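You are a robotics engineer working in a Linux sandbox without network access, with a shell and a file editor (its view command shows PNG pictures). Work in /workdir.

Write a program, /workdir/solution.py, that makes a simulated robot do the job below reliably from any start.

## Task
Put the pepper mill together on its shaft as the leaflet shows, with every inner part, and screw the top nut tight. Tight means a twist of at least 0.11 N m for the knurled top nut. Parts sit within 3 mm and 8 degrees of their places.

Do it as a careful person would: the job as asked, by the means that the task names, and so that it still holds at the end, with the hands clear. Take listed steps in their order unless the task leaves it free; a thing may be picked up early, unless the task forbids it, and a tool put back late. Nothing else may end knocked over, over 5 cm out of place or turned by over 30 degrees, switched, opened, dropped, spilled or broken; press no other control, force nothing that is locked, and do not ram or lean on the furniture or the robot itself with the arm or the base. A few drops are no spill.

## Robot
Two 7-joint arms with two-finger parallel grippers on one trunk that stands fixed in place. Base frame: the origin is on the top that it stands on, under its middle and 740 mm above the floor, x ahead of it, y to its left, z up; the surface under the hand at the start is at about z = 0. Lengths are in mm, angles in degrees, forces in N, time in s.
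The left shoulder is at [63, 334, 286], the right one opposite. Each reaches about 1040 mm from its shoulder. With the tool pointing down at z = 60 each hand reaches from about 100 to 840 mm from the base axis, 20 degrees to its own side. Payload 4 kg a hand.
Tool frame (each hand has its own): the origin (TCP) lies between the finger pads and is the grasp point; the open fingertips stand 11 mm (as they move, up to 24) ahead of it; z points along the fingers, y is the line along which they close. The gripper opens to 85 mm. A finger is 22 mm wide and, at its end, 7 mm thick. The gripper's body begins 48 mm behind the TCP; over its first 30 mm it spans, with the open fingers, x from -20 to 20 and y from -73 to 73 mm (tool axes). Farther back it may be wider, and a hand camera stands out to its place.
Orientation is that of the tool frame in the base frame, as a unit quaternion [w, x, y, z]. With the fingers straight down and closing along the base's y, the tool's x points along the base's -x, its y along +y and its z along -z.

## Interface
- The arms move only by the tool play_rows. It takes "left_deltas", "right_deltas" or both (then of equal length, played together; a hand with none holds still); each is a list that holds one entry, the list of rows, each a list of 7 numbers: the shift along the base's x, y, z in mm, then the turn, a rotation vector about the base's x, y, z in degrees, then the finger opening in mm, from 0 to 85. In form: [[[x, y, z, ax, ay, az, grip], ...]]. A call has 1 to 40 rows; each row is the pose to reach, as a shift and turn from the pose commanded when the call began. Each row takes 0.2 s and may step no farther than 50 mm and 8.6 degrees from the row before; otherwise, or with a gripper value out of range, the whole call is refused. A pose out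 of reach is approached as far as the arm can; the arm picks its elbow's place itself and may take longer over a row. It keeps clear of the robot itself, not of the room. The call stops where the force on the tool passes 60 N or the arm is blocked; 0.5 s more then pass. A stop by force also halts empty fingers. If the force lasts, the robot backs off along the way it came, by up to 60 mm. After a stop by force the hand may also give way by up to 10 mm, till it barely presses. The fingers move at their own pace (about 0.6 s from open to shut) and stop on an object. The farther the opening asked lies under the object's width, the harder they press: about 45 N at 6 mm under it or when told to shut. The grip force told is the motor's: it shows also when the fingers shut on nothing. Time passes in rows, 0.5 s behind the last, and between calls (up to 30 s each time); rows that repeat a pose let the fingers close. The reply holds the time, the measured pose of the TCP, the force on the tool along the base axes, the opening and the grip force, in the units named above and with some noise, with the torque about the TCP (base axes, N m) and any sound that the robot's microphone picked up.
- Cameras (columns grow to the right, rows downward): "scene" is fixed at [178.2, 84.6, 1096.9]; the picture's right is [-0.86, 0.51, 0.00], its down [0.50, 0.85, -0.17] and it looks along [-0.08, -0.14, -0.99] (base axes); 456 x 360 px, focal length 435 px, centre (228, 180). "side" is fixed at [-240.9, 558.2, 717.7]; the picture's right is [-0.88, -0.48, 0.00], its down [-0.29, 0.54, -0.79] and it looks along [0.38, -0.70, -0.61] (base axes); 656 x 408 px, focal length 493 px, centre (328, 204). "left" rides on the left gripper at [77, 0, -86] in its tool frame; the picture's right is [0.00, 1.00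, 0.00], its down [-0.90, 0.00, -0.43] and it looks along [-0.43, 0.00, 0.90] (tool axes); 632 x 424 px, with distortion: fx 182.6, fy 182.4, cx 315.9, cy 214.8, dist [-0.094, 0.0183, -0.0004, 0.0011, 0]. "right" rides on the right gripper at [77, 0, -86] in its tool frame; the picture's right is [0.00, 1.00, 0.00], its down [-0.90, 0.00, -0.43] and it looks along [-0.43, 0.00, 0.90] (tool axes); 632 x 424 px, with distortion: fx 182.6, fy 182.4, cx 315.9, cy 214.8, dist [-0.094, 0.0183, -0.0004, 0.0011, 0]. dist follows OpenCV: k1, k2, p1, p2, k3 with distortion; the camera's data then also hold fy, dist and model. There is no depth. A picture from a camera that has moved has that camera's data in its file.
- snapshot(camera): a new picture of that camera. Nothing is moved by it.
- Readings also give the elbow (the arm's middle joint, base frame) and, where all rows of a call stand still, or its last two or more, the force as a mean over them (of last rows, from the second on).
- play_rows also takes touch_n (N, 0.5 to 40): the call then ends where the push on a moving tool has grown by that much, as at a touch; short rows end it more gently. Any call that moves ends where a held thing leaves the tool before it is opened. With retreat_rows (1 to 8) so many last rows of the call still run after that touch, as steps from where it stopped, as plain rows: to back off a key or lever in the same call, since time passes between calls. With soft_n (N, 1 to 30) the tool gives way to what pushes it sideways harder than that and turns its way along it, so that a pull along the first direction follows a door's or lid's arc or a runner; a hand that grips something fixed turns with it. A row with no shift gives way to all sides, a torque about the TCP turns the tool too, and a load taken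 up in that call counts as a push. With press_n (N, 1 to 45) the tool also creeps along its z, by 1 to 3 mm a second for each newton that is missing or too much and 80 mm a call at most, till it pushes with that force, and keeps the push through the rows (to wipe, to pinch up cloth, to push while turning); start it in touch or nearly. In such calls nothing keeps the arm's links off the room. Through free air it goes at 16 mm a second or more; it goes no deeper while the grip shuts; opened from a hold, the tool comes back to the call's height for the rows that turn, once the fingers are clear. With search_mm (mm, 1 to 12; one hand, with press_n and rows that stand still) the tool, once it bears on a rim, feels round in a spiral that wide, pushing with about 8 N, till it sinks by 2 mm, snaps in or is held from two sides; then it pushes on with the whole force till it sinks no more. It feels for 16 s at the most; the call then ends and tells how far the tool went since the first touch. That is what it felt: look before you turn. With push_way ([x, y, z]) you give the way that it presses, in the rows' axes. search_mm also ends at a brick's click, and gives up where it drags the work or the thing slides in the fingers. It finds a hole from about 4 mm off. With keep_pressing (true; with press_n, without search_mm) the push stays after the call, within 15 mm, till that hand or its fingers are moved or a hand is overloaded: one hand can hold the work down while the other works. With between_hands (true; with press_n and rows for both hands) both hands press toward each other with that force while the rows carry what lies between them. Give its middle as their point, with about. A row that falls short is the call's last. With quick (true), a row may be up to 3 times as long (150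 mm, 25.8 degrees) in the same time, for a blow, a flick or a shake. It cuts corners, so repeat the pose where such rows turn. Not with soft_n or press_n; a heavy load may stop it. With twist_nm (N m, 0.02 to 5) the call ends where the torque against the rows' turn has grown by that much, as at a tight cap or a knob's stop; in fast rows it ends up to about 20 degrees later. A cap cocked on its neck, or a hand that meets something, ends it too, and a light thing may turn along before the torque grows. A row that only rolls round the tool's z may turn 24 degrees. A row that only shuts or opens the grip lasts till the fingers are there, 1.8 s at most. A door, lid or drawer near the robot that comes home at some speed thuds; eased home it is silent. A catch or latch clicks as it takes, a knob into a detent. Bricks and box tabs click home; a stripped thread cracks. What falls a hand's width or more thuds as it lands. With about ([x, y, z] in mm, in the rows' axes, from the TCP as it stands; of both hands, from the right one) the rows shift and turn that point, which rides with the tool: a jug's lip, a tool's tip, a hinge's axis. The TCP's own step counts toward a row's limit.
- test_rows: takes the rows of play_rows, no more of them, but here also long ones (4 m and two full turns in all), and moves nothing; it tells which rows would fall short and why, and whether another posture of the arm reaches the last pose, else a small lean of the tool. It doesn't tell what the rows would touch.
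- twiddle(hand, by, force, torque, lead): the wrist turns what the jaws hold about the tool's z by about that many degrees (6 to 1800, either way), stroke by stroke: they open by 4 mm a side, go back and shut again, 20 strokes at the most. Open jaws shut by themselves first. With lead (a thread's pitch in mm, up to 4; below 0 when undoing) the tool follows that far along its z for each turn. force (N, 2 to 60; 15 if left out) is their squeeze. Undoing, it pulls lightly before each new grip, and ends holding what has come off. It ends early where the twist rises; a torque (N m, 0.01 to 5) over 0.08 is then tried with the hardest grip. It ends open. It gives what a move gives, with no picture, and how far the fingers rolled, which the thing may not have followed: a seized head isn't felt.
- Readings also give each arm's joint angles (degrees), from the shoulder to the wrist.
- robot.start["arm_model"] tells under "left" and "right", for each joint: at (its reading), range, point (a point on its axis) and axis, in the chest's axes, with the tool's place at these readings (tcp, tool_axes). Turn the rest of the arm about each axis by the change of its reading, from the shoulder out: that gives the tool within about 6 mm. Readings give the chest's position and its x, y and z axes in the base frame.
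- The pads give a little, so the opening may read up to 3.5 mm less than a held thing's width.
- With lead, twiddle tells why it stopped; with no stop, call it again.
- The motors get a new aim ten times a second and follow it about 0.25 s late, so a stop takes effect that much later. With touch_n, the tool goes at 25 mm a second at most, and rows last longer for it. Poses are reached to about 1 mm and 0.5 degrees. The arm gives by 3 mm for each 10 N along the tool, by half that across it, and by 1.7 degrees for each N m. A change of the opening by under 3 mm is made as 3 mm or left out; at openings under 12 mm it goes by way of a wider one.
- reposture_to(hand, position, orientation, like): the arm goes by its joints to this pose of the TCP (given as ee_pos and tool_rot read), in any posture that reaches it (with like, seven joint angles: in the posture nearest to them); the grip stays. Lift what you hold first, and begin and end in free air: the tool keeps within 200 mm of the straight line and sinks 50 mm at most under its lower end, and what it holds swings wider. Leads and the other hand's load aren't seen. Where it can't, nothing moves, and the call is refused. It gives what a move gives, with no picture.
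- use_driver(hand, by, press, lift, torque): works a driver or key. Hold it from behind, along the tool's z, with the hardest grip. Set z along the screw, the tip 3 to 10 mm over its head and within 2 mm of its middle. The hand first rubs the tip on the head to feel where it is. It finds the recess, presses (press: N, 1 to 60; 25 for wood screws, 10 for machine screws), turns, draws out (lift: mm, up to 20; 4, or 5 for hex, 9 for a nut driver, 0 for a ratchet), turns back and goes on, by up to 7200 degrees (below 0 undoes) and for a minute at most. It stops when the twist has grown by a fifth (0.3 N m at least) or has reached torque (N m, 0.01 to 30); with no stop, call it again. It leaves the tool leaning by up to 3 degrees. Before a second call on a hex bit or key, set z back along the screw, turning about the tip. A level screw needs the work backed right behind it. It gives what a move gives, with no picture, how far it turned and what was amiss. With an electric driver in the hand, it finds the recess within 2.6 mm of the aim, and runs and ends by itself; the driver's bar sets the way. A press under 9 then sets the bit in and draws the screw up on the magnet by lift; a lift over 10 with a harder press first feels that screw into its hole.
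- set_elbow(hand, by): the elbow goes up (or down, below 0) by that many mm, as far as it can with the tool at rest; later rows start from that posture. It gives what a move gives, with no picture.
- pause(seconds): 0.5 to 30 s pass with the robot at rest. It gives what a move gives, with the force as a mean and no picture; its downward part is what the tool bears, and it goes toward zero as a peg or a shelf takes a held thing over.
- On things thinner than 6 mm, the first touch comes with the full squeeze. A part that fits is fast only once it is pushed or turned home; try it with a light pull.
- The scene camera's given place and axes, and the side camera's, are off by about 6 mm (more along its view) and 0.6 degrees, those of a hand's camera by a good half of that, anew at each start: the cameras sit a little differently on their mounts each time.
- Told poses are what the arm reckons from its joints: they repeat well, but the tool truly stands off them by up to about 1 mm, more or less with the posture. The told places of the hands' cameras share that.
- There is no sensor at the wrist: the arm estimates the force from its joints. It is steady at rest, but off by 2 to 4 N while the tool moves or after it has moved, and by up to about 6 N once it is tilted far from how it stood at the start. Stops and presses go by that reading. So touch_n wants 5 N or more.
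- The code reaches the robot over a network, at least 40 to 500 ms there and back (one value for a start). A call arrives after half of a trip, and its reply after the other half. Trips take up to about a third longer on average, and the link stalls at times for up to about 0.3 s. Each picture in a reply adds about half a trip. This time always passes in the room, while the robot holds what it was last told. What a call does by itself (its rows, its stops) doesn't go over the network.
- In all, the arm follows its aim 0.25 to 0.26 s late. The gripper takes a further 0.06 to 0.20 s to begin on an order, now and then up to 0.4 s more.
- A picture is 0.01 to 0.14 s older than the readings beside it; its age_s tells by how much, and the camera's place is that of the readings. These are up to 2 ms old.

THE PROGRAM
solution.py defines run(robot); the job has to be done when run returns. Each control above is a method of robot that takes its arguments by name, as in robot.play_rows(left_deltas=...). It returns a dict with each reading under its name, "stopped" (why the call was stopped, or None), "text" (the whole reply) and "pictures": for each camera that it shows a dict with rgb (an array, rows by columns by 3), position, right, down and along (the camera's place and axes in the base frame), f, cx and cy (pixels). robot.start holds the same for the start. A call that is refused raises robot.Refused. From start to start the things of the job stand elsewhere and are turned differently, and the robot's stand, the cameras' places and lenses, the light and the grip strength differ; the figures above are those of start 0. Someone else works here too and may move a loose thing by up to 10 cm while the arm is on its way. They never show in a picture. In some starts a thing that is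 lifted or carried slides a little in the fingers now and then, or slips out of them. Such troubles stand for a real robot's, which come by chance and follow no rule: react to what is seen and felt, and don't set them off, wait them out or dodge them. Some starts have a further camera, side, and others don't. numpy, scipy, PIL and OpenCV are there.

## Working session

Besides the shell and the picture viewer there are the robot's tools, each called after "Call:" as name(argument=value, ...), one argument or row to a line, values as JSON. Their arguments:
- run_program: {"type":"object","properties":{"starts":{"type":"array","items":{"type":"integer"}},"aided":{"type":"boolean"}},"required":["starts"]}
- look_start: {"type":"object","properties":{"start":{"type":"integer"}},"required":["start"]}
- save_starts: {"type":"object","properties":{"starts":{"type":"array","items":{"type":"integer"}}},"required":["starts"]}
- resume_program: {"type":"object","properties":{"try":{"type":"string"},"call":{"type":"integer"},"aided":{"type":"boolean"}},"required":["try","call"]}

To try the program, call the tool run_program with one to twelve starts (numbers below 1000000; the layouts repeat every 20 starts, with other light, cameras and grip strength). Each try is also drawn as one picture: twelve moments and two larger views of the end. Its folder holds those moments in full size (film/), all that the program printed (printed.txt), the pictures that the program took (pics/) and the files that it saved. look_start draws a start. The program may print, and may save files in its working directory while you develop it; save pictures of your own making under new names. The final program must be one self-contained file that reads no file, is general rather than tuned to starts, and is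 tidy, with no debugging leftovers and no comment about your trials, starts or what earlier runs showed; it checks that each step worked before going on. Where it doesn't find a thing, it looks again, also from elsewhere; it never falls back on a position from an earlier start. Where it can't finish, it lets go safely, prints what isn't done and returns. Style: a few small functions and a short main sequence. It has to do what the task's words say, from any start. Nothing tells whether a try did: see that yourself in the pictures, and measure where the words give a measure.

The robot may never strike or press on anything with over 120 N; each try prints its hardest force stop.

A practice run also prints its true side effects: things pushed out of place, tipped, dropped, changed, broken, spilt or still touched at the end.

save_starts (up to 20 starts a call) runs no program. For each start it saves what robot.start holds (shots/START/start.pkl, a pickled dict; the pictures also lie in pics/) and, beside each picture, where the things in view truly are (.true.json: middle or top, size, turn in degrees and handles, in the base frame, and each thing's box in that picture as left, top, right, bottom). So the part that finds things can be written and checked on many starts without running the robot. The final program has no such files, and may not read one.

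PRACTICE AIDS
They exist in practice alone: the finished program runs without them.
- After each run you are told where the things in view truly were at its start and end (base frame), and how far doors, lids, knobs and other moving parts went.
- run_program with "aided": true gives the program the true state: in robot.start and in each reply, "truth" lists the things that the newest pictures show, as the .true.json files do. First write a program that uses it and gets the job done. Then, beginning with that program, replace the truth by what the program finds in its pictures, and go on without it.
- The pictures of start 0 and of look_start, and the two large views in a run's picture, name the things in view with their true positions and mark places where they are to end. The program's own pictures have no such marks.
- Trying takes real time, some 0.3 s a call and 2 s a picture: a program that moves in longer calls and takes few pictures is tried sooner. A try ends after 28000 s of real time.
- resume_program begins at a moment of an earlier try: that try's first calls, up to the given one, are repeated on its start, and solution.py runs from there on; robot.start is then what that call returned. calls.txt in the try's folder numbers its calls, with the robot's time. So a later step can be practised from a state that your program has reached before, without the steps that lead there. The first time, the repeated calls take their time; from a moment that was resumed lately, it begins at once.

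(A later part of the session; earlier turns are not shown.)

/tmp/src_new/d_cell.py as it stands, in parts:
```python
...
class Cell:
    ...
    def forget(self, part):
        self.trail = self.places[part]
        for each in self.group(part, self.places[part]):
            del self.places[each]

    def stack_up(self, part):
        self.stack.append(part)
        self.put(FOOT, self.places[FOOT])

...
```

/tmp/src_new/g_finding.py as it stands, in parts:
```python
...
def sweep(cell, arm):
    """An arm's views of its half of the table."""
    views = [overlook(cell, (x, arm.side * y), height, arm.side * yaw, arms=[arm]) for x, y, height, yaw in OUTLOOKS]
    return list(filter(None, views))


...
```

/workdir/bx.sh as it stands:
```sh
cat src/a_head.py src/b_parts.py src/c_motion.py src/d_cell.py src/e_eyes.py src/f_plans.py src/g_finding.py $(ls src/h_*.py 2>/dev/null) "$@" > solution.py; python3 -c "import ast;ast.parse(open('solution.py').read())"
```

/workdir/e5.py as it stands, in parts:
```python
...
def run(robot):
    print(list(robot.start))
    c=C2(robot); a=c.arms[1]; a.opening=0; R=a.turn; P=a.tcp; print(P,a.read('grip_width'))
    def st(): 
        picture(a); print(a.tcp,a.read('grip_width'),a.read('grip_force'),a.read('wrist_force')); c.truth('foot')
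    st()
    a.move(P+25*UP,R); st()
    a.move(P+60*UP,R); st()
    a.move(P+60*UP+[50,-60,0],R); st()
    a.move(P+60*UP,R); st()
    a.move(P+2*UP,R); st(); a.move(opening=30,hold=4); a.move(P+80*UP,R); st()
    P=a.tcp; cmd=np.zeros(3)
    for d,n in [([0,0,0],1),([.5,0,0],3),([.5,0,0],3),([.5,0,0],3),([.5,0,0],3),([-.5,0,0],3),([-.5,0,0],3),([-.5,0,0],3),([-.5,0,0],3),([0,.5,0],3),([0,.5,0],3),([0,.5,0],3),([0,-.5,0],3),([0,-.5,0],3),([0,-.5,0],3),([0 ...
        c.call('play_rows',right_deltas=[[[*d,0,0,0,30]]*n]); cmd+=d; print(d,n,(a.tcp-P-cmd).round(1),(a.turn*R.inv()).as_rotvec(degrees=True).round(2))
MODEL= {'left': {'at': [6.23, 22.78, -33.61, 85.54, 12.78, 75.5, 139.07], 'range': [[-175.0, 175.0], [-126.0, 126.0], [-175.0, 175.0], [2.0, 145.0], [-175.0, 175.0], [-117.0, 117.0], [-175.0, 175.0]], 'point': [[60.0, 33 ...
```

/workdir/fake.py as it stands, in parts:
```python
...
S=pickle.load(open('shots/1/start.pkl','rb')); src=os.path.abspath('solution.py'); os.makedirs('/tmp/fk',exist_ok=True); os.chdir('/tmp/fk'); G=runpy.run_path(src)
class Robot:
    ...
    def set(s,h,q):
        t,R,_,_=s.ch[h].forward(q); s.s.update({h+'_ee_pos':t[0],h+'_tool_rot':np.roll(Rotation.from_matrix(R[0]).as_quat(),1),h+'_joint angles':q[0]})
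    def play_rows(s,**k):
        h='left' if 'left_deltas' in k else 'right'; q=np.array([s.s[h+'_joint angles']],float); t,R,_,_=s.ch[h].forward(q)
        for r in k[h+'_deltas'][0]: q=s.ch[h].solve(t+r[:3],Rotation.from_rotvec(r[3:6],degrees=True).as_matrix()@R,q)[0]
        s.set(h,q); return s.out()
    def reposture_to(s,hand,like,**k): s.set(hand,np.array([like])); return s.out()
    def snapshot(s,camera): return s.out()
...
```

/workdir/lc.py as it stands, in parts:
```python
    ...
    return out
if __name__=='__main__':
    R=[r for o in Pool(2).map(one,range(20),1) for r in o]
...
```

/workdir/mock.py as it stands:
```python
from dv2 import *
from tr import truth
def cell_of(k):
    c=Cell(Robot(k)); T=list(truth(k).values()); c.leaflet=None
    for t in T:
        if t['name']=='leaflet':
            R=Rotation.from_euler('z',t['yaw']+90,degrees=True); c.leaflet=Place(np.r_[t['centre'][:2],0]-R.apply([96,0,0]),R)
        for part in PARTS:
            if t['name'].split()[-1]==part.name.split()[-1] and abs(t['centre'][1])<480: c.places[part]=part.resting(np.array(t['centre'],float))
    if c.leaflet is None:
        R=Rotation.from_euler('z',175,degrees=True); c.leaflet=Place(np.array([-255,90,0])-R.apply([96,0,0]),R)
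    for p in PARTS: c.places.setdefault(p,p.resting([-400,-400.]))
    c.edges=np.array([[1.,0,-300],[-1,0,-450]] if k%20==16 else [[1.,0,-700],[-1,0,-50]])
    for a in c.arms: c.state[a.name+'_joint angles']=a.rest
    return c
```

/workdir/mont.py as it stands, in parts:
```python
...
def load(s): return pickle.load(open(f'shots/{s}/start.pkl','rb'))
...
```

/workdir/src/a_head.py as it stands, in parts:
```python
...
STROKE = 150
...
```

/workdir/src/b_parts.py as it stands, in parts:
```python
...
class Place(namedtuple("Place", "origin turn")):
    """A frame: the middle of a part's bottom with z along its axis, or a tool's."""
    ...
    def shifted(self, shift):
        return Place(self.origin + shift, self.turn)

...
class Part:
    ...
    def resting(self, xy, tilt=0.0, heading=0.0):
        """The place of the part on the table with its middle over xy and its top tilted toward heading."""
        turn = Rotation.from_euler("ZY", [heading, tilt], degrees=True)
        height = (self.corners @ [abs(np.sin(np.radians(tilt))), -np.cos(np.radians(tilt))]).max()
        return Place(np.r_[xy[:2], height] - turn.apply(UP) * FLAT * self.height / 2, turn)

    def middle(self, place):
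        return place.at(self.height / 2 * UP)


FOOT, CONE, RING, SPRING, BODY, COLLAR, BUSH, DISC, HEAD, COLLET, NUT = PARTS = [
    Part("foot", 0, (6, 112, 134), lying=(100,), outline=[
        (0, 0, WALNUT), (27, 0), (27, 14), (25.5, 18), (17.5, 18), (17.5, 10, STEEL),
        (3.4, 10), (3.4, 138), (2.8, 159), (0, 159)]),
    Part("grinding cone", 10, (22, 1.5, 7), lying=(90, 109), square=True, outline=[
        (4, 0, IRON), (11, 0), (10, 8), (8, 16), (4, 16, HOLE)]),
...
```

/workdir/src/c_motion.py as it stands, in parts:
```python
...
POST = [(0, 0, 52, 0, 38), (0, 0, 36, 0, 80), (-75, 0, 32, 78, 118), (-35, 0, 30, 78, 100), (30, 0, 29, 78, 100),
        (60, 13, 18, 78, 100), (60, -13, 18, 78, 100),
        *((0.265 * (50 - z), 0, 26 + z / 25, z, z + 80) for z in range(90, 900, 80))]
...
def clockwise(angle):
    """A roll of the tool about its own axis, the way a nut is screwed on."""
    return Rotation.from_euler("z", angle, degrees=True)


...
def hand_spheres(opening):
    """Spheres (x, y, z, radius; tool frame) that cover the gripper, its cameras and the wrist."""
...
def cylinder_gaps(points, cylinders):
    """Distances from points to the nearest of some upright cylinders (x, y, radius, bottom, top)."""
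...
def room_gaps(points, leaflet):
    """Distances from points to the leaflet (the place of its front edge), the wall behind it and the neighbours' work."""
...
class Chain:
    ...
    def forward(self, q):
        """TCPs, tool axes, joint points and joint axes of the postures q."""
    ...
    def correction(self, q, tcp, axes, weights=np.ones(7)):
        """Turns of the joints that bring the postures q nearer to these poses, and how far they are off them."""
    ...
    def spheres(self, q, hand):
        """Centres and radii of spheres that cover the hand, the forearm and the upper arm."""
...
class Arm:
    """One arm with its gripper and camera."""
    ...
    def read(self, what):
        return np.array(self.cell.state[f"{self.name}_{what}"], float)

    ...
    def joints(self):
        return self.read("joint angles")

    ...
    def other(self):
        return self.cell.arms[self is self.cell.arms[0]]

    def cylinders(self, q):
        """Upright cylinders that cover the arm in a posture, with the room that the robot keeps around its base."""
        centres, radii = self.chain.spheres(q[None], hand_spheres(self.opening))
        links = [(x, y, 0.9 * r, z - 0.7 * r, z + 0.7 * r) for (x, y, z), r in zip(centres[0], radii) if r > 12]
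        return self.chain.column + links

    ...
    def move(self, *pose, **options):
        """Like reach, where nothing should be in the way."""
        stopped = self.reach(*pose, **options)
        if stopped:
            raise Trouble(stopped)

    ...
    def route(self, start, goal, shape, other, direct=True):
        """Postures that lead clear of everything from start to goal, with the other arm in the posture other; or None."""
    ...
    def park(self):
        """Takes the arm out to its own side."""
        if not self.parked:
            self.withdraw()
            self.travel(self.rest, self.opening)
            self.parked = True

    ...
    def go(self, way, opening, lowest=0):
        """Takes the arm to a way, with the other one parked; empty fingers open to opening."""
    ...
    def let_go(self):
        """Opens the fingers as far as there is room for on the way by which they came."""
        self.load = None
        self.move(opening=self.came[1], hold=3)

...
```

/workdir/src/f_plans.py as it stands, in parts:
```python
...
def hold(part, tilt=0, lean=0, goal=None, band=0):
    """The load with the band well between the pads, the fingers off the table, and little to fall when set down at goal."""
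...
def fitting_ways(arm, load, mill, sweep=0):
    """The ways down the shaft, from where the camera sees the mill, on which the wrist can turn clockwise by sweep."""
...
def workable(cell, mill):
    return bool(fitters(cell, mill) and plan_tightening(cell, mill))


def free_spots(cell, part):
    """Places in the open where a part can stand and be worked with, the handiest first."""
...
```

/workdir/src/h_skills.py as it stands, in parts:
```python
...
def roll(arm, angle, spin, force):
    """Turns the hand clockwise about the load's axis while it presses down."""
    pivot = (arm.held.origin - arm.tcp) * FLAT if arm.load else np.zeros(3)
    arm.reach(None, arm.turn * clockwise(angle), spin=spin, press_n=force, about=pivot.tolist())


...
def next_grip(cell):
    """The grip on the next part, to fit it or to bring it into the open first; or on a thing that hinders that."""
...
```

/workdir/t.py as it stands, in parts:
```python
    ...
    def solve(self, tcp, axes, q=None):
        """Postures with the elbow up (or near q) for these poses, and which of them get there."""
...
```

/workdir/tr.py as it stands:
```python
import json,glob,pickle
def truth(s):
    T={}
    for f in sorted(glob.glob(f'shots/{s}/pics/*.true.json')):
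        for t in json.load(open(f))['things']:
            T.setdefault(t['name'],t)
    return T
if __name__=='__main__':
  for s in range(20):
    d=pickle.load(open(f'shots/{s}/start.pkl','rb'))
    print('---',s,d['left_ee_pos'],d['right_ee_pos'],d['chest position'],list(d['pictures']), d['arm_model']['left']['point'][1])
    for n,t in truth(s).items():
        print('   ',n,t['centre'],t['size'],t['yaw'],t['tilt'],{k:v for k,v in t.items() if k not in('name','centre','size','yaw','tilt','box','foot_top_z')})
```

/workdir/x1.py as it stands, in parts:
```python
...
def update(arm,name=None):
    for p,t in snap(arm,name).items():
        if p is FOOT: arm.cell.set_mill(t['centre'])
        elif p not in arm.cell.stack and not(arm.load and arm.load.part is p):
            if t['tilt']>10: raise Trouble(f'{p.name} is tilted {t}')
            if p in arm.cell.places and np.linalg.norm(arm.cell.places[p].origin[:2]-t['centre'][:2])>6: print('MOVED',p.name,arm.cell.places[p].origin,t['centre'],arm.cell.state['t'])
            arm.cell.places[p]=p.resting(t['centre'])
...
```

```bash
cd /workdir && python3 - <<'E'
s=open('fake.py').read()
s=s.replace("q=s.ch[h].solve(t+r[:3],Rotation.from_rotvec(r[3:6],degrees=True).as_matrix()@R,q)[0]","""
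            for _ in range(3): q=q+s.ch[h].correction(q,t+r[:3],Rotation.from_rotvec(r[3:6],degrees=True).as_matrix()@R)[0]""")
open('fake.py','w').write(s)
E
cat > tv.py <<'E'
# offline: how often is a trace accepted over a whole job (kinematic stand-in)
from mock import *
from multiprocessing import Pool
def one(k):
    c=cell_of(k); N=Counter(); S=c.state; S.update(text='',stopped=None)
    def put(a,q):
        t,R,_,_=a.chain.forward(q[None]); S.update({a.name+'_ee_pos':t[0],a.name+'_tool_rot':np.roll(Rotation.from_matrix(R[0]).as_quat(),1),a.name+'_joint angles':q})
    for a in c.arms: put(a,a.rest)
    G=[99]
    def call(control,**kw):
        N[control]+=1
        if control=='reposture_to': put(c.arms[kw['hand']=='right'],np.array(kw['like']))
        if control=='play_rows':
            a=c.arms['right_deltas' in kw]; q=a.joints[None]; t,R,_,_=a.chain.forward(q)
            for r in kw[a.name+'_deltas'][0]:
                for _ in range(3): q=q+a.chain.correction(q,t+r[:3],Rotation.from_rotvec(r[3:6],degrees=True).as_matrix()@R)[0]
                cen,rad=a.chain.spheres(q,hand_spheres(40)); g=(np.minimum(room_gaps(cen,c.leaflet),cylinder_gaps(cen,POST+a.other.cylinders(a.other.joints)))-rad)[0][-13:].min(); G[0]=min(G[0],g)
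                if (np.abs(q)>np.abs(a.chain.range).max(1)).any(): N['limit']+=1
            put(a,q[0])
    c.call=call; c.look=lambda *a:1
    _t=Arm.trace
    for a in c.arms:
        def tr(route,op,a=a):
            r=_t(a,route,op); N['trace ok' if r else 'trace no (straight wrist)' if not(route[:,5].min()>10 or route[:,5].max()<-10) else 'trace no']+=1; return r
        a.trace=tr
    for a in c.arms: sweep(c,a)
    if not workable(c,c.mill):
        s=free_spots(c,FOOT)[0]; c.put(FOOT,FOOT.resting(s))
    for p in PARTS[1:]:
        while c.places[p].origin[0]>-390:
            g=next_grip(c); a=g.way.arm; part=g.load.part
            a.go(g.way,g.load.width+16); a.move(g.way.path,g.way.turn); c.forget(part); a.load=g.load; a.opening=g.load.width-8
            if part is NUT and not g.onward: a.move(None,g.way.turn*clockwise(90))
            way,low=(g.onward,3) if g.onward else (fitting_ways(a,a.load,c.mill,STROKE if p.square or p is NUT else 0)[0],0)
            a.go(way,g.load.width+16,low); a.move(way.path[low:],way.turn)
            if not g.onward and (p.square or p is NUT): a.move(None,way.turn*clockwise(STROKE))
            a.let_go()
            if not g.onward: break
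            c.put(part,part.resting(part.middle(Place(way.path[-1],way.turn)@g.load.place))); c.shifted.add(part)
        c.stack_up(p)
        way=min([w for a in c.arms for w in fitting_ways(a,hold(p),c.mill)],key=lambda w:w.score); way.arm.go(way,p.width+12); way.arm.move(way.path,way.turn)
    for a in c.arms: a.park()
    return k,dict(N),round(G[0])
if __name__=='__main__':
    for r in Pool(2).imap(one,range(20)): print(r,flush=True)
E
timeout 570 python3 tv.py
```

```text
(0, {'play_rows': 153, 'trace ok': 44, 'reposture_to': 8}, 22)
(1, {'play_rows': 160, 'trace ok': 44, 'reposture_to': 6}, 22)
(2, {'play_rows': 153, 'trace ok': 43, 'reposture_to': 9}, 25)
(3, {'play_rows': 156, 'trace ok': 40, 'reposture_to': 10, 'trace no': 1}, 20)
(4, {'play_rows': 151, 'trace ok': 40, 'reposture_to': 14, 'trace no': 1}, 21)
(5, {'play_rows': 145, 'trace ok': 41, 'reposture_to': 6}, 5)
(6, {'play_rows': 130, 'trace ok': 38, 'reposture_to': 6}, 14)
(7, {'play_rows': 143, 'trace ok': 38, 'reposture_to': 9, 'trace no': 1}, 16)
(8, {'play_rows': 160, 'trace ok': 43, 'reposture_to': 10, 'trace no': 1}, 27)
(9, {'play_rows': 140, 'trace ok': 41, 'reposture_to': 7}, 20)
(10, {'play_rows': 152, 'trace ok': 42, 'reposture_to': 5}, 24)
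(11, {'play_rows': 146, 'trace ok': 42, 'reposture_to': 5}, 13)
(12, {'play_rows': 152, 'trace ok': 42, 'reposture_to': 5}, 8)
(13, {'play_rows': 145, 'trace ok': 41, 'reposture_to': 8}, 18)
(14, {'play_rows': 135, 'trace ok': 37, 'reposture_to': 6}, 33)
(15, {'play_rows': 146, 'trace ok': 42, 'reposture_to': 6}, 24)
(16, {'play_rows': 156, 'trace ok': 48, 'reposture_to': 12, 'trace no': 1}, -6)
(17, {'play_rows': 144, 'trace ok': 39, 'reposture_to': 6, 'trace no': 1}, 31)
(18, {'play_rows': 150, 'trace ok': 40, 'reposture_to': 7}, 19)
(19, {'play_rows': 154, 'trace ok': 43, 'reposture_to': 7}, 5)
```

```bash
cd /workdir && sh bx.sh && timeout 400 python3 -u fake.py 60; python3 -m pyflakes solution.py 2>&1 | head; cp solution.py old/final3.py; rm -rf old/src_final3; cp -r src old/src_final3
```

```text
smoke ok
python3.13: No module named pyflakes
```

Call:
run_program(
  starts=[125,126,127,128,129,130,131,132,133,134,135,136],
)

```text
start 125: the program ran to its end; ended at 1028 s after 453 calls; force stops 0; side effects: none; picture: runs/057_start125/film.png
truly, at the start (base frame, mm): pepper mill foot middle [220.0, 263.0, 80.0], turned 19.0 degrees; grinding cone middle [319.0, 77.0, 8.0], turned 29.0 degrees; grinding ring middle [14.0, 159.0, 9.0], turned -140.0 degrees; mill spring middle [207.0, 143.0, 9.0], turned -178.0 degrees; mill body middle [310.0, -276.0, 46.0], turned 112.0 degrees; maple collar middle [140.0, 132.0, 5.0], turned 97.0 degrees; guide bush middle [263.0, -29.0, 9.0], turned -66.0 degrees; drive disc middle [120.0, 217.0, 5.0], turned 36.0 degrees; mill head middle [203.0, 352.0, 20.0], turned -178.0 degrees; brass collet middle [271.0, 42.0, 4.0], turned 106.0 degrees; knurled top nut middle [45.0, -70.0, 9.0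], turned -142.0 degrees; leaflet middle [487.0, 17.0, 133.0], turned -99.0 degrees; walnut spindle middle [260.0, 605.0, 57.0], turned 90.0 degrees; walnut spindle middle [260.0, 555.0, 57.0], turned 90.0 degrees; walnut spindle middle [260.0, 655.0, 57.0], turned 90.0 degrees; walnut spindle middle [260.0, 705.0, 57.0], turned 90.0 degrees
truly, at the end (base frame, mm): pepper mill foot middle [224.0, 274.0, 80.0], turned 12.0 degrees; grinding cone middle [224.0, 274.0, 18.0], turned -78.0 degrees; grinding ring middle [224.0, 274.0, 19.0], turned 178.0 degrees; mill spring middle [224.0, 274.0, 35.0], turned 164.0 degrees; mill body middle [224.0, 274.0, 64.0], turned 113.0 degrees; maple collar middle [224.0, 274.0, 99.0], turned 155.0 degrees; guide bush middle [224.0, 274.0, 109.0], turned -8.0 degrees; drive disc middle [224.0, 274.0, 122.0], turned 100.0 degrees; mill head middle [224.0, 274.0, 124.0], turned 87.0 degrees; brass collet middle [223.0, 274.0, 148.0], turned 163.0 degrees; knurled top nut middle [224.0, 274.0, 161.0], turned -169.0 degrees; walnut spindle middle [260.0, 605.0, 57.0], turned 90.0 degrees; walnut spindle middle [260.0, 655.0, 57.0], turned 90.0 degrees; walnut spindle middle [260.0, 555.0, 57.0], turned 90.0 degrees; walnut spindle middle [260.0, 705.0, 57.0], turned 90.0 degrees; padauk handle middle [210.0, -690.0, 40.0], turned 90.0 degrees
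Trouble: the body is gone from its place
The mill is together and its top nut is tight.

start 126: the program ran to its end; ended at 1267 s after 493 calls; force stops 0; side effects: none; picture: runs/057_start126/film.png
truly, at the start (base frame, mm): pepper mill foot middle [278.0, 43.0, 80.0], turned 63.0 degrees; grinding cone middle [204.0, -48.0, 8.0], turned 4.0 degrees; grinding ring middle [281.0, -54.0, 9.0], turned 162.0 degrees; mill body middle [91.0, -61.0, 46.0], turned 16.0 degrees; maple collar middle [174.0, -142.0, 5.0], turned 102.0 degrees; guide bush middle [287.0, -250.0, 9.0], turned -130.0 degrees; drive disc middle [39.0, 130.0, 5.0], turned -14.0 degrees; mill head middle [190.0, 353.0, 20.0], turned -144.0 degrees; brass collet middle [89.0, -196.0, 4.0], turned -57.0 degrees; knurled top nut middle [283.0, -153.0, 9.0], turned -42.0 degrees; leaflet middle [468.0, 34.0, 133.0], turned -96.0 degrees
truly, at the end (base frame, mm): pepper mill foot middle [278.0, 44.0, 80.0], turned 40.0 degrees; grinding cone middle [278.0, 44.0, 18.0], turned -50.0 degrees; grinding ring middle [278.0, 45.0, 19.0], turned 109.0 degrees; mill body middle [279.0, 45.0, 64.0], turned -36.0 degrees; maple collar middle [279.0, 45.0, 99.0], turned 156.0 degrees; guide bush middle [279.0, 45.0, 109.0], turned -110.0 degrees; drive disc middle [279.0, 44.0, 122.0], turned -139.0 degrees; mill head middle [279.0, 45.0, 124.0], turned -116.0 degrees; brass collet middle [279.0, 44.0, 148.0], turned -37.0 degrees; knurled top nut middle [278.0, 44.0, 161.0], turned -11.0 degrees; walnut spindle middle [260.0, 605.0, 57.0], turned 90.0 degrees; walnut spindle middle [260.0, 655.0, 57.0], turned 90.0 degrees; walnut spindle middle [260.0, 555.0, 57.0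], turned 90.0 degrees; walnut spindle middle [260.0, 705.0, 57.0], turned 90.0 degrees; padauk handle middle [210.0, -690.0, 40.0], turned 90.0 degrees; acorn finial middle [140.0, 590.0, 12.0], turned 90.0 degrees
The mill is together and its top nut is tight.

start 127: the program ran to its end; ended at 1031 s after 457 calls; force stops 0; side effects: none; picture: runs/057_start127/film.png
truly, at the start (base frame, mm): pepper mill foot middle [206.0, 136.0, 80.0], turned 86.0 degrees; grinding cone middle [274.0, -219.0, 8.0], turned -146.0 degrees; grinding ring middle [290.0, -362.0, 9.0], turned -167.0 degrees; mill spring middle [313.0, 156.0, 9.0], turned 141.0 degrees; mill body middle [238.0, -155.0, 46.0], turned 20.0 degrees; maple collar middle [330.0, -133.0, 5.0], turned -84.0 degrees; guide bush middle [70.0, -175.0, 9.0], turned 154.0 degrees; drive disc middle [128.0, 199.0, 5.0], turned -31.0 degrees; mill head middle [196.0, 250.0, 20.0], turned 93.0 degrees; brass collet middle [281.0, -432.0, 4.0], turned -12.0 degrees; knurled top nut middle [148.0, -22.0, 9.0], turned 57.0 degrees; leaflet middle [488.0, -80.0, 133.0], turned -86.0 degrees; walnut spindle middle [260.0, 455.0, 57.0], turned 90.0 degrees
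truly, at the end (base frame, mm): pepper mill foot middle [207.0, 135.0, 80.0], turned 79.0 degrees; grinding cone middle [208.0, 135.0, 18.0], turned -101.0 degrees; grinding ring middle [207.0, 135.0, 19.0], turned 167.0 degrees; mill spring middle [208.0, 135.0, 35.0], turned 148.0 degrees; mill body middle [207.0, 135.0, 64.0], turned 28.0 degrees; maple collar middle [207.0, 135.0, 99.0], turned -62.0 degrees; guide bush middle [207.0, 135.0, 109.0], turned 147.0 degrees; drive disc middle [207.0, 135.0, 123.0], turned -100.0 degrees; mill head middle [207.0, 135.0, 124.0], turned 76.0 degrees; brass collet middle [207.0, 135.0, 148.0], turned 11.0 degrees; knurled top nut middle [207.0, 135.0, 161.0], turned 81.0 degrees; walnut spindle middle [260.0, 605.0, 57.0], turned 90.0 degrees; walnut spindle middle [260.0, 555.0, 57.0], turned 90.0 degrees; walnut spindle middle [260.0, 505.0, 57.0], turned 90.0 degrees; walnut spindle middle [260.0, 455.0, 57.0], turned 90.0 degrees; padauk handle middle [210.0, -790.0, 40.0], turned 90.0 degrees
The mill is together and its top nut is tight.

start 128: the program ran to its end; ended at 1178 s after 519 calls; force stops 0; side effects: none; picture: runs/057_start128/film.png
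truly, at the start (base frame, mm): pepper mill foot middle [192.0, -182.0, 80.0], turned 111.0 degrees; grinding cone middle [98.0, 409.0, 8.0], turned 141.0 degrees; grinding ring middle [203.0, -51.0, 9.0], turned 84.0 degrees; mill spring middle [154.0, 53.0, 9.0], turned 92.0 degrees; mill body middle [307.0, -48.0, 46.0], turned -162.0 degrees; maple collar middle [264.0, 71.0, 5.0], turned 10.0 degrees; guide bush middle [222.0, -253.0, 9.0], turned 153.0 degrees; drive disc middle [233.0, 153.0, 5.0], turned -131.0 degrees; mill head middle [104.0, 115.0, 20.0], turned 82.0 degrees; brass collet middle [100.0, -186.0, 4.0], turned 95.0 degrees; knurled top nut middle [100.0, -254.0, 9.0], turned 49.0 degrees; leaflet middle [500.0, -37.0, 133.0], turned -91.0 degrees; blackwood handle middle [300.0, -690.0, 40.0], turned 90.0 degrees; purpleheart handle middle [300.0, -780.0, 40.0], turned 90.0 degrees; padauk handle middle [210.0, -690.0, 40.0], turned 90.0 degrees
truly, at the end (base frame, mm): pepper mill foot middle [196.0, -191.0, 80.0], turned 103.0 degrees; grinding cone middle [196.0, -191.0, 18.0], turned 101.0 degrees; grinding ring middle [196.0, -191.0, 19.0], turned 48.0 degrees; mill spring middle [196.0, -191.0, 35.0], turned 109.0 degrees; mill body middle [196.0, -191.0, 64.0], turned 151.0 degrees; maple collar middle [196.0, -191.0, 99.0], turned -69.0 degrees; guide bush middle [196.0, -191.0, 109.0], turned 135.0 degrees; drive disc middle [196.0, -191.0, 123.0], turned -77.0 degrees; mill head middle [196.0, -191.0, 124.0], turned 170.0 degrees; brass collet middle [195.0, -191.0, 148.0], turned 52.0 degrees; knurled top nut middle [196.0, -191.0, 161.0], turned 150.0 degrees; walnut spindle middle [260.0, 605.0, 57.0], turned 90.0 degrees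; walnut spindle middle [260.0, 655.0, 57.0], turned 90.0 degrees; walnut spindle middle [260.0, 555.0, 57.0], turned 90.0 degrees; walnut spindle middle [260.0, 705.0, 57.0], turned 90.0 degrees; padauk handle middle [210.0, -690.0, 40.0], turned 90.0 degrees
Trouble: the head is gone from its place
The mill is together and its top nut is tight.

start 129: the program ran to its end; ended at 1270 s after 535 calls; force stops 0; side effects: none; picture: runs/057_start129/film.png
truly, at the start (base frame, mm): pepper mill foot middle [104.0, -8.0, 80.0], turned 133.0 degrees; grinding cone middle [285.0, 57.0, 8.0], turned -68.0 degrees; grinding ring middle [0.0, 130.0, 9.0], turned -124.0 degrees; mill spring middle [228.0, 54.0, 9.0], turned -19.0 degrees; mill body middle [235.0, -57.0, 46.0], turned 36.0 degrees; maple collar middle [309.0, 254.0, 5.0], turned -36.0 degrees; guide bush middle [256.0, -175.0, 9.0], turned -2.0 degrees; drive disc middle [210.0, 434.0, 5.0], turned 146.0 degrees; mill head middle [201.0, 309.0, 20.0], turned -132.0 degrees; brass collet middle [37.0, -174.0, 4.0], turned 179.0 degrees; knurled top nut middle [81.0, -163.0, 9.0], turned 101.0 degrees; leaflet middle [497.0, 45.0, 133.0], turned -90.0 degrees
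truly, at the end (base frame, mm): pepper mill foot middle [155.0, 16.0, 80.0], turned 133.0 degrees; grinding cone middle [155.0, 16.0, 18.0], turned -137.0 degrees; grinding ring middle [154.0, 16.0, 19.0], turned -160.0 degrees; mill spring middle [154.0, 15.0, 35.0], turned -42.0 degrees; mill body middle [155.0, 16.0, 64.0], turned -39.0 degrees; maple collar middle [155.0, 16.0, 99.0], turned -112.0 degrees; drive disc middle [155.0, 16.0, 123.0], turned 136.0 degrees; mill head middle [155.0, 16.0, 124.0], turned -177.0 degrees; brass collet middle [155.0, 16.0, 148.0], turned -101.0 degrees; knurled top nut middle [155.0, 16.0, 161.0], turned 113.0 degrees; walnut spindle middle [260.0, 605.0, 57.0], turned 90.0 degrees; walnut spindle middle [260.0, 655.0, 57.0], turned 90.0 degrees; walnut spindle middle [260.0, 555.0, 57.0], turned 90.0 degrees; padauk handle middle [210.0, -690.0, 40.0], turned 90.0 degrees; acorn finial middle [140.0, 645.0, 12.0], turned 90.0 degrees; acorn finial middle [70.0, 645.0, 12.0], turned 90.0 degrees
Trouble: the spring is gone from its place
Trouble: the body slipped out of the fingers
Trouble: the collar slipped out of the fingers
The mill is together and its top nut is tight.

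start 130: the program ran to its end; ended at 1518 s after 574 calls; force stops 0; side effects: none; picture: runs/057_start130/film.png
truly, at the start (base frame, mm): pepper mill foot middle [216.0, 270.0, 80.0], turned 69.0 degrees; grinding cone middle [187.0, -28.0, 8.0], turned 107.0 degrees; grinding ring middle [192.0, -255.0, 9.0], turned -60.0 degrees; mill spring middle [210.0, -72.0, 9.0], turned 78.0 degrees; mill body middle [296.0, -207.0, 46.0], turned 108.0 degrees; maple collar middle [79.0, 204.0, 5.0], turned -34.0 degrees; guide bush middle [161.0, -85.0, 9.0], turned -164.0 degrees; drive disc middle [218.0, 77.0, 5.0], turned 44.0 degrees; mill head middle [140.0, 50.0, 20.0], turned 154.0 degrees; brass collet middle [341.0, -69.0, 4.0], turned -11.0 degrees; knurled top nut middle [172.0, -137.0, 9.0], turned -64.0 degrees; leaflet middle [494.0, -43.0, 133.0], turned -86.0 degrees; walnut spindle middle [260.0, 505.0, 57.0], turned 90.0 degrees
truly, at the end (base frame, mm): pepper mill foot middle [216.0, 257.0, 80.0], turned 51.0 degrees; grinding cone middle [217.0, 257.0, 18.0], turned -39.0 degrees; grinding ring middle [217.0, 257.0, 19.0], turned -135.0 degrees; mill spring middle [217.0, 257.0, 35.0], turned 90.0 degrees; mill body middle [216.0, 256.0, 64.0], turned 72.0 degrees; maple collar middle [216.0, 256.0, 99.0], turned -14.0 degrees; guide bush middle [217.0, 257.0, 109.0], turned -163.0 degrees; drive disc middle [216.0, 257.0, 122.0], turned 139.0 degrees; mill head middle [217.0, 256.0, 124.0], turned 178.0 degrees; brass collet middle [217.0, 257.0, 148.0], turned 71.0 degrees; knurled top nut middle [216.0, 257.0, 161.0], turned -108.0 degrees; walnut spindle middle [260.0, 605.0, 57.0], turned 90.0 degrees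; walnut spindle middle [260.0, 655.0, 57.0], turned 90.0 degrees; walnut spindle middle [260.0, 555.0, 57.0], turned 90.0 degrees; acorn finial middle [140.0, 595.0, 12.0], turned 90.0 degrees; acorn finial middle [70.0, 595.0, 12.0], turned 90.0 degrees
Trouble: the collar slipped out of the fingers
Trouble: the guide bush is not between the fingers
Trouble: the foot slipped out of the fingers
The mill is together and its top nut is tight.

start 131: the program ran to its end; ended at 1377 s after 526 calls; force stops 0; side effects: none; picture: runs/057_start131/film.png
truly, at the start (base frame, mm): pepper mill foot middle [147.0, -20.0, 80.0], turned 1.0 degrees; grinding cone middle [97.0, -242.0, 8.0], turned -159.0 degrees; grinding ring middle [111.0, 54.0, 9.0], turned 56.0 degrees; mill body middle [299.0, -398.0, 46.0], turned -122.0 degrees; maple collar middle [209.0, 174.0, 5.0], turned 170.0 degrees; guide bush middle [252.0, -158.0, 9.0], turned -145.0 degrees; drive disc middle [108.0, 123.0, 5.0], turned -59.0 degrees; mill head middle [31.0, 158.0, 20.0], turned 131.0 degrees; brass collet middle [144.0, -269.0, 4.0], turned -109.0 degrees; knurled top nut middle [162.0, -434.0, 9.0], turned -112.0 degrees; leaflet middle [408.0, 32.0, 133.0], turned -87.0 degrees; blackwood handle middle [300.0, -790.0, 40.0], turned 90.0 degrees; padauk handle middle [210.0, -790.0, 40.0], turned 90.0 degrees; purpleheart handle middle [300.0, -880.0, 40.0], turned 90.0 degrees; boxwood handle middle [210.0, -880.0, 40.0], turned 90.0 degrees
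truly, at the end (base frame, mm): pepper mill foot middle [143.0, -19.0, 80.0], turned -16.0 degrees; grinding cone middle [142.0, -19.0, 18.0], turned -106.0 degrees; grinding ring middle [142.0, -19.0, 19.0], turned 55.0 degrees; mill body middle [143.0, -19.0, 64.0], turned -76.0 degrees; maple collar middle [143.0, -19.0, 99.0], turned 111.0 degrees; guide bush middle [143.0, -19.0, 109.0], turned -129.0 degrees; drive disc middle [143.0, -19.0, 122.0], turned 164.0 degrees; mill head middle [143.0, -19.0, 124.0], turned 142.0 degrees; brass collet middle [143.0, -19.0, 148.0], turned -171.0 degrees; knurled top nut middle [143.0, -19.0, 161.0], turned -141.0 degrees; walnut spindle middle [260.0, 505.0, 57.0], turned 90.0 degrees; acorn finial middle [140.0, 490.0, 12.0], turned 90.0 degrees; padauk handle middle [210.0, -790.0, 40.0], turned 90.0 degrees; walnut spindle middle [260.0, 455.0, 57.0], turned 90.0 degrees; drilled spindle block middle [260.0, 530.0, 10.0], turned -90.0 degrees
Trouble: the left arm found no way through
The mill is together and its top nut is tight.

start 132: the program ran to its end; ended at 1483 s after 606 calls; force stops 0; side effects: none; picture: runs/057_start132/film.png
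truly, at the start (base frame, mm): pepper mill foot middle [132.0, 139.0, 80.0], turned -31.0 degrees; grinding cone middle [124.0, 215.0, 8.0], turned -98.0 degrees; grinding ring middle [229.0, 150.0, 9.0], turned 170.0 degrees; mill spring middle [324.0, 33.0, 9.0], turned 138.0 degrees; mill body middle [185.0, -278.0, 46.0], turned -82.0 degrees; maple collar middle [274.0, 258.0, 5.0], turned -88.0 degrees; guide bush middle [157.0, -190.0, 9.0], turned 175.0 degrees; drive disc middle [218.0, 47.0, 5.0], turned 17.0 degrees; mill head middle [220.0, -87.0, 20.0], turned 178.0 degrees; brass collet middle [210.0, -8.0, 4.0], turned 39.0 degrees; knurled top nut middle [119.0, 46.0, 9.0], turned 58.0 degrees; leaflet middle [484.0, -28.0, 133.0], turned -93.0 degrees
truly, at the end (base frame, mm): pepper mill foot middle [130.0, 143.0, 80.0], turned -41.0 degrees; grinding cone middle [130.0, 143.0, 18.0], turned 139.0 degrees; grinding ring middle [130.0, 143.0, 19.0], turned 153.0 degrees; mill spring middle [130.0, 144.0, 35.0], turned 141.0 degrees; mill body middle [130.0, 143.0, 64.0], turned -94.0 degrees; maple collar middle [130.0, 143.0, 99.0], turned -75.0 degrees; guide bush middle [130.0, 143.0, 109.0], turned 178.0 degrees; drive disc middle [130.0, 143.0, 122.0], turned -42.0 degrees; mill head middle [130.0, 143.0, 124.0], turned -81.0 degrees; brass collet middle [130.0, 143.0, 148.0], turned 102.0 degrees; knurled top nut middle [130.0, 143.0, 161.0], turned 104.0 degrees; walnut spindle middle [260.0, 605.0, 57.0], turned 90.0 degrees; walnut spindle middle [260.0, 555.0, 57.0], turned 90.0 degrees; padauk handle middle [210.0, -690.0, 40.0], turned 90.0 degrees; acorn finial middle [70.0, 645.0, 12.0], turned 90.0 degrees; acorn finial middle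 [70.0, 590.0, 12.0], turned 90.0 degrees
Trouble: the grinding cone slipped out of the fingers
The mill is together and its top nut is tight.

start 133: the program ran to its end; ended at 1315 s after 499 calls; force stops 0; side effects: none; picture: runs/057_start133/film.png
truly, at the start (base frame, mm): pepper mill foot middle [323.0, -95.0, 80.0], turned -57.0 degrees; grinding cone middle [151.0, 35.0, 8.0], turned -175.0 degrees; grinding ring middle [292.0, 38.0, 9.0], turned -46.0 degrees; mill spring middle [347.0, 118.0, 9.0], turned 142.0 degrees; mill body middle [169.0, -93.0, 46.0], turned 125.0 degrees; maple collar middle [160.0, 329.0, 5.0], turned 86.0 degrees; guide bush middle [156.0, 101.0, 9.0], turned 98.0 degrees; drive disc middle [370.0, 176.0, 5.0], turned 121.0 degrees; mill head middle [168.0, 240.0, 20.0], turned 123.0 degrees; brass collet middle [200.0, -182.0, 4.0], turned 46.0 degrees; knurled top nut middle [67.0, -251.0, 9.0], turned -49.0 degrees; leaflet middle [517.0, 12.0, 133.0], turned -93.0 degrees
truly, at the end (base frame, mm): pepper mill foot middle [331.0, -93.0, 80.0], turned -64.0 degrees; grinding cone middle [332.0, -93.0, 18.0], turned -154.0 degrees; grinding ring middle [332.0, -93.0, 19.0], turned -19.0 degrees; mill spring middle [332.0, -93.0, 35.0], turned 150.0 degrees; mill body middle [331.0, -93.0, 64.0], turned 139.0 degrees; maple collar middle [332.0, -93.0, 99.0], turned 55.0 degrees; guide bush middle [331.0, -93.0, 109.0], turned 67.0 degrees; drive disc middle [331.0, -93.0, 123.0], turned 116.0 degrees; mill head middle [331.0, -93.0, 124.0], turned 77.0 degrees; brass collet middle [331.0, -92.0, 148.0], turned 58.0 degrees; knurled top nut middle [331.0, -93.0, 161.0], turned 18.0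 degrees; walnut spindle middle [260.0, 655.0, 57.0], turned 90.0 degrees; walnut spindle middle [260.0, 605.0, 57.0], turned 90.0 degrees; walnut spindle middle [260.0, 705.0, 57.0], turned 90.0 degrees; walnut spindle middle [260.0, 555.0, 57.0], turned 90.0 degrees; padauk handle middle [210.0, -690.0, 40.0], turned 90.0 degrees
Trouble: the collar slipped out of the fingers
Trouble: the drive disc slipped out of the fingers
The mill is together and its top nut is tight.

start 134: the program ran to its end; ended at 1038 s after 460 calls; force stops 0; side effects: none; picture: runs/057_start134/film.png
truly, at the start (base frame, mm): pepper mill foot middle [95.0, -160.0, 80.0], turned -22.0 degrees; grinding cone middle [315.0, 284.0, 8.0], turned -170.0 degrees; grinding ring middle [220.0, 198.0, 9.0], turned -136.0 degrees; mill spring middle [72.0, -16.0, 9.0], turned 39.0 degrees; mill body middle [387.0, -278.0, 46.0], turned 158.0 degrees; maple collar middle [241.0, 314.0, 5.0], turned -112.0 degrees; guide bush middle [209.0, -253.0, 9.0], turned -23.0 degrees; drive disc middle [189.0, -10.0, 5.0], turned -171.0 degrees; mill head middle [271.0, -59.0, 20.0], turned 106.0 degrees; brass collet middle [308.0, -140.0, 4.0], turned -83.0 degrees; knurled top nut middle [241.0, -136.0, 9.0], turned 11.0 degrees; leaflet middle [508.0, 65.0, 133.0], turned -98.0 degrees; blackwood handle middle [300.0, -690.0, 40.0], turned 90.0 degrees; purpleheart handle middle [300.0, -780.0, 40.0], turned 90.0 degrees; padauk handle middle [210.0, -690.0, 40.0], turned 90.0 degrees; boxwood handle middle [210.0, -780.0, 40.0], turned 90.0 degrees
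truly, at the end (base frame, mm): pepper mill foot middle [245.0, 73.0, 80.0], turned -37.0 degrees; grinding cone middle [245.0, 73.0, 18.0], turned 143.0 degrees; grinding ring middle [245.0, 73.0, 19.0], turned -122.0 degrees; mill spring middle [245.0, 72.0, 35.0], turned 54.0 degrees; mill body middle [245.0, 73.0, 64.0], turned -104.0 degrees; maple collar middle [244.0, 72.0, 99.0], turned -166.0 degrees; guide bush middle [245.0, 72.0, 109.0], turned -15.0 degrees; drive disc middle [245.0, 73.0, 122.0], turned -126.0 degrees; mill head middle [245.0, 72.0, 124.0], turned 89.0 degrees; brass collet middle [246.0, 73.0, 148.0], turned -52.0 degrees; knurled top nut middle [245.0, 73.0, 161.0], turned 81.0 degrees; padauk handle middle [210.0, -690.0, 40.0], turned 90.0 degrees; boxwood handle middle [210.0, -780.0, 40.0], turned 90.0 degrees; drilled spindle block middle [260.0, 630.0, 10.0], turned -90.0 degrees; blackwood handle middle [300.0, -690.0, 40.0], turned 90.0 degrees
The mill is together and its top nut is tight.

start 135: the program ran to its end; ended at 1120 s after 466 calls; force stops 0; side effects: none; picture: runs/057_start135/film.png
truly, at the start (base frame, mm): pepper mill foot middle [211.0, 62.0, 80.0], turned -105.0 degrees; grinding cone middle [272.0, -1.0, 8.0], turned 10.0 degrees; grinding ring middle [310.0, -244.0, 9.0], turned -118.0 degrees; mill spring middle [292.0, -36.0, 9.0], turned -7.0 degrees; mill body middle [140.0, -93.0, 46.0], turned -92.0 degrees; maple collar middle [29.0, 101.0, 5.0], turned -178.0 degrees; guide bush middle [204.0, -118.0, 9.0], turned 81.0 degrees; drive disc middle [75.0, 42.0, 5.0], turned 12.0 degrees; mill head middle [175.0, 302.0, 20.0], turned -44.0 degrees; brass collet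 middle [-14.0, -161.0, 4.0], turned 65.0 degrees; knurled top nut middle [162.0, -224.0, 9.0], turned 23.0 degrees; leaflet middle [480.0, 141.0, 133.0], turned -84.0 degrees
truly, at the end (base frame, mm): pepper mill foot middle [210.0, 63.0, 80.0], turned -162.0 degrees; grinding cone middle [210.0, 63.0, 18.0], turned -72.0 degrees; grinding ring middle [210.0, 63.0, 19.0], turned -151.0 degrees; mill spring middle [210.0, 63.0, 35.0], turned -48.0 degrees; mill body middle [210.0, 63.0, 64.0], turned -89.0 degrees; maple collar middle [210.0, 63.0, 99.0], turned 107.0 degrees; guide bush middle [210.0, 63.0, 109.0], turned 83.0 degrees; drive disc middle [211.0, 63.0, 122.0], turned -71.0 degrees; mill head middle [211.0, 63.0, 124.0], turned -36.0 degrees; brass collet middle [210.0, 63.0, 148.0], turned 147.0 degrees; knurled top nut middle [210.0, 63.0, 161.0], turned 53.0 degrees; walnut spindle middle [260.0, 605.0, 57.0], turned 90.0 degrees; walnut spindle middle [260.0, 655.0, 57.0], turned 90.0 degrees; walnut spindle middle [260.0, 555.0, 57.0], turned 90.0 degrees; padauk handle middle [210.0, -690.0, 40.0], turned 90.0 degrees; acorn finial middle [140.0, 590.0, 12.0], turned 90.0 degrees
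The mill is together and its top nut is tight.

start 136: the program ran to its end; ended at 1375 s after 601 calls; force stops 0; side effects: none; picture: runs/057_start136/film.png
truly, at the start (base frame, mm): pepper mill foot middle [163.0, 3.0, 80.0], turned -48.0 degrees; grinding cone middle [-76.0, 37.0, 8.0], turned -169.0 degrees; grinding ring middle [-6.0, 247.0, 9.0], turned 30.0 degrees; mill spring middle [20.0, 158.0, 9.0], turned 150.0 degrees; mill body middle [236.0, 259.0, 46.0], turned 34.0 degrees; maple collar middle [109.0, -166.0, 5.0], turned -134.0 degrees; guide bush middle [172.0, 158.0, 9.0], turned -108.0 degrees; drive disc middle [-58.0, 97.0, 5.0], turned -92.0 degrees; mill head middle [24.0, 90.0, 20.0], turned -171.0 degrees; brass collet middle [214.0, 352.0, 4.0], turned -155.0 degrees; knurled top nut middle [163.0, 328.0, 9.0], turned 13.0 degrees
truly, at the end (base frame, mm): pepper mill foot middle [164.0, 3.0, 80.0], turned -114.0 degrees; grinding ring middle [164.0, 2.0, 19.0], turned -20.0 degrees; mill spring middle [165.0, 3.0, 35.0], turned 124.0 degrees; mill body middle [164.0, 2.0, 64.0], turned 65.0 degrees; maple collar middle [164.0, 3.0, 99.0], turned -137.0 degrees; guide bush middle [164.0, 3.0, 109.0], turned -152.0 degrees; drive disc middle [165.0, 3.0, 123.0], turned -25.0 degrees; mill head middle [164.0, 3.0, 124.0], turned 127.0 degrees; brass collet middle [164.0, 3.0, 148.0], turned -96.0 degrees; knurled top nut middle [164.0, 3.0, 161.0], turned 52.0 degrees; walnut spindle middle [-10.0, -555.0, 57.0], turned -90.0 degrees; walnut spindle middle [-10.0, -505.0, 57.0], turned -90.0 degrees; basket dish middle [60.0, -715.0, 9.0], turned 90.0 degrees; walnut spindle middle [-10.0,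 -455.0, 57.0], turned -90.0 degrees; acorn finial middle [110.0, -495.0, 12.0], turned -90.0 degrees; acorn finial middle [180.0, -495.0, 12.0], turned -90.0 degrees
Trouble: the grinding cone slipped out of the fingers
Trouble: the grinding ring slipped out of the fingers
The mill is together and its top nut is tight.
```

```bash
cd /workdir; cmp solution.py old/final3.py && echo same; ls runs/057_start136 runs/057_start136/film; ls runs/057_start136/pics | wc -l; ls runs/057_start136/pics | head -8; for s in 126 129 130 131 136; do tail -2 runs/057_start$s/calls.txt; done
```

```text
same
runs/057_start136:
calls.txt
film
film.png
pics
printed.txt
solution.py

runs/057_start136/film:
00_0s.png
01_41s.png
02_84s.png
03_154s.png
04_218s.png
05_308s.png
06_483s.png
07_664s.png
08_864s.png
09_1017s.png
10_1221s.png
11_1375s.png
192
000_left.json
000_left.png
000_right.json
000_right.png
000_scene.json
000_scene.png
000_side.json
000_side.png
492 1262.8 s reposture_to
493 1266.7 s reposture_to
534 1266.9 s reposture_to
535 1269.8 s reposture_to
573 1514.8 s reposture_to
574 1518.2 s reposture_to
525 1374.2 s reposture_to
526 1376.9 s reposture_to
600 1372.1 s reposture_to
601 1374.6 s reposture_to
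```

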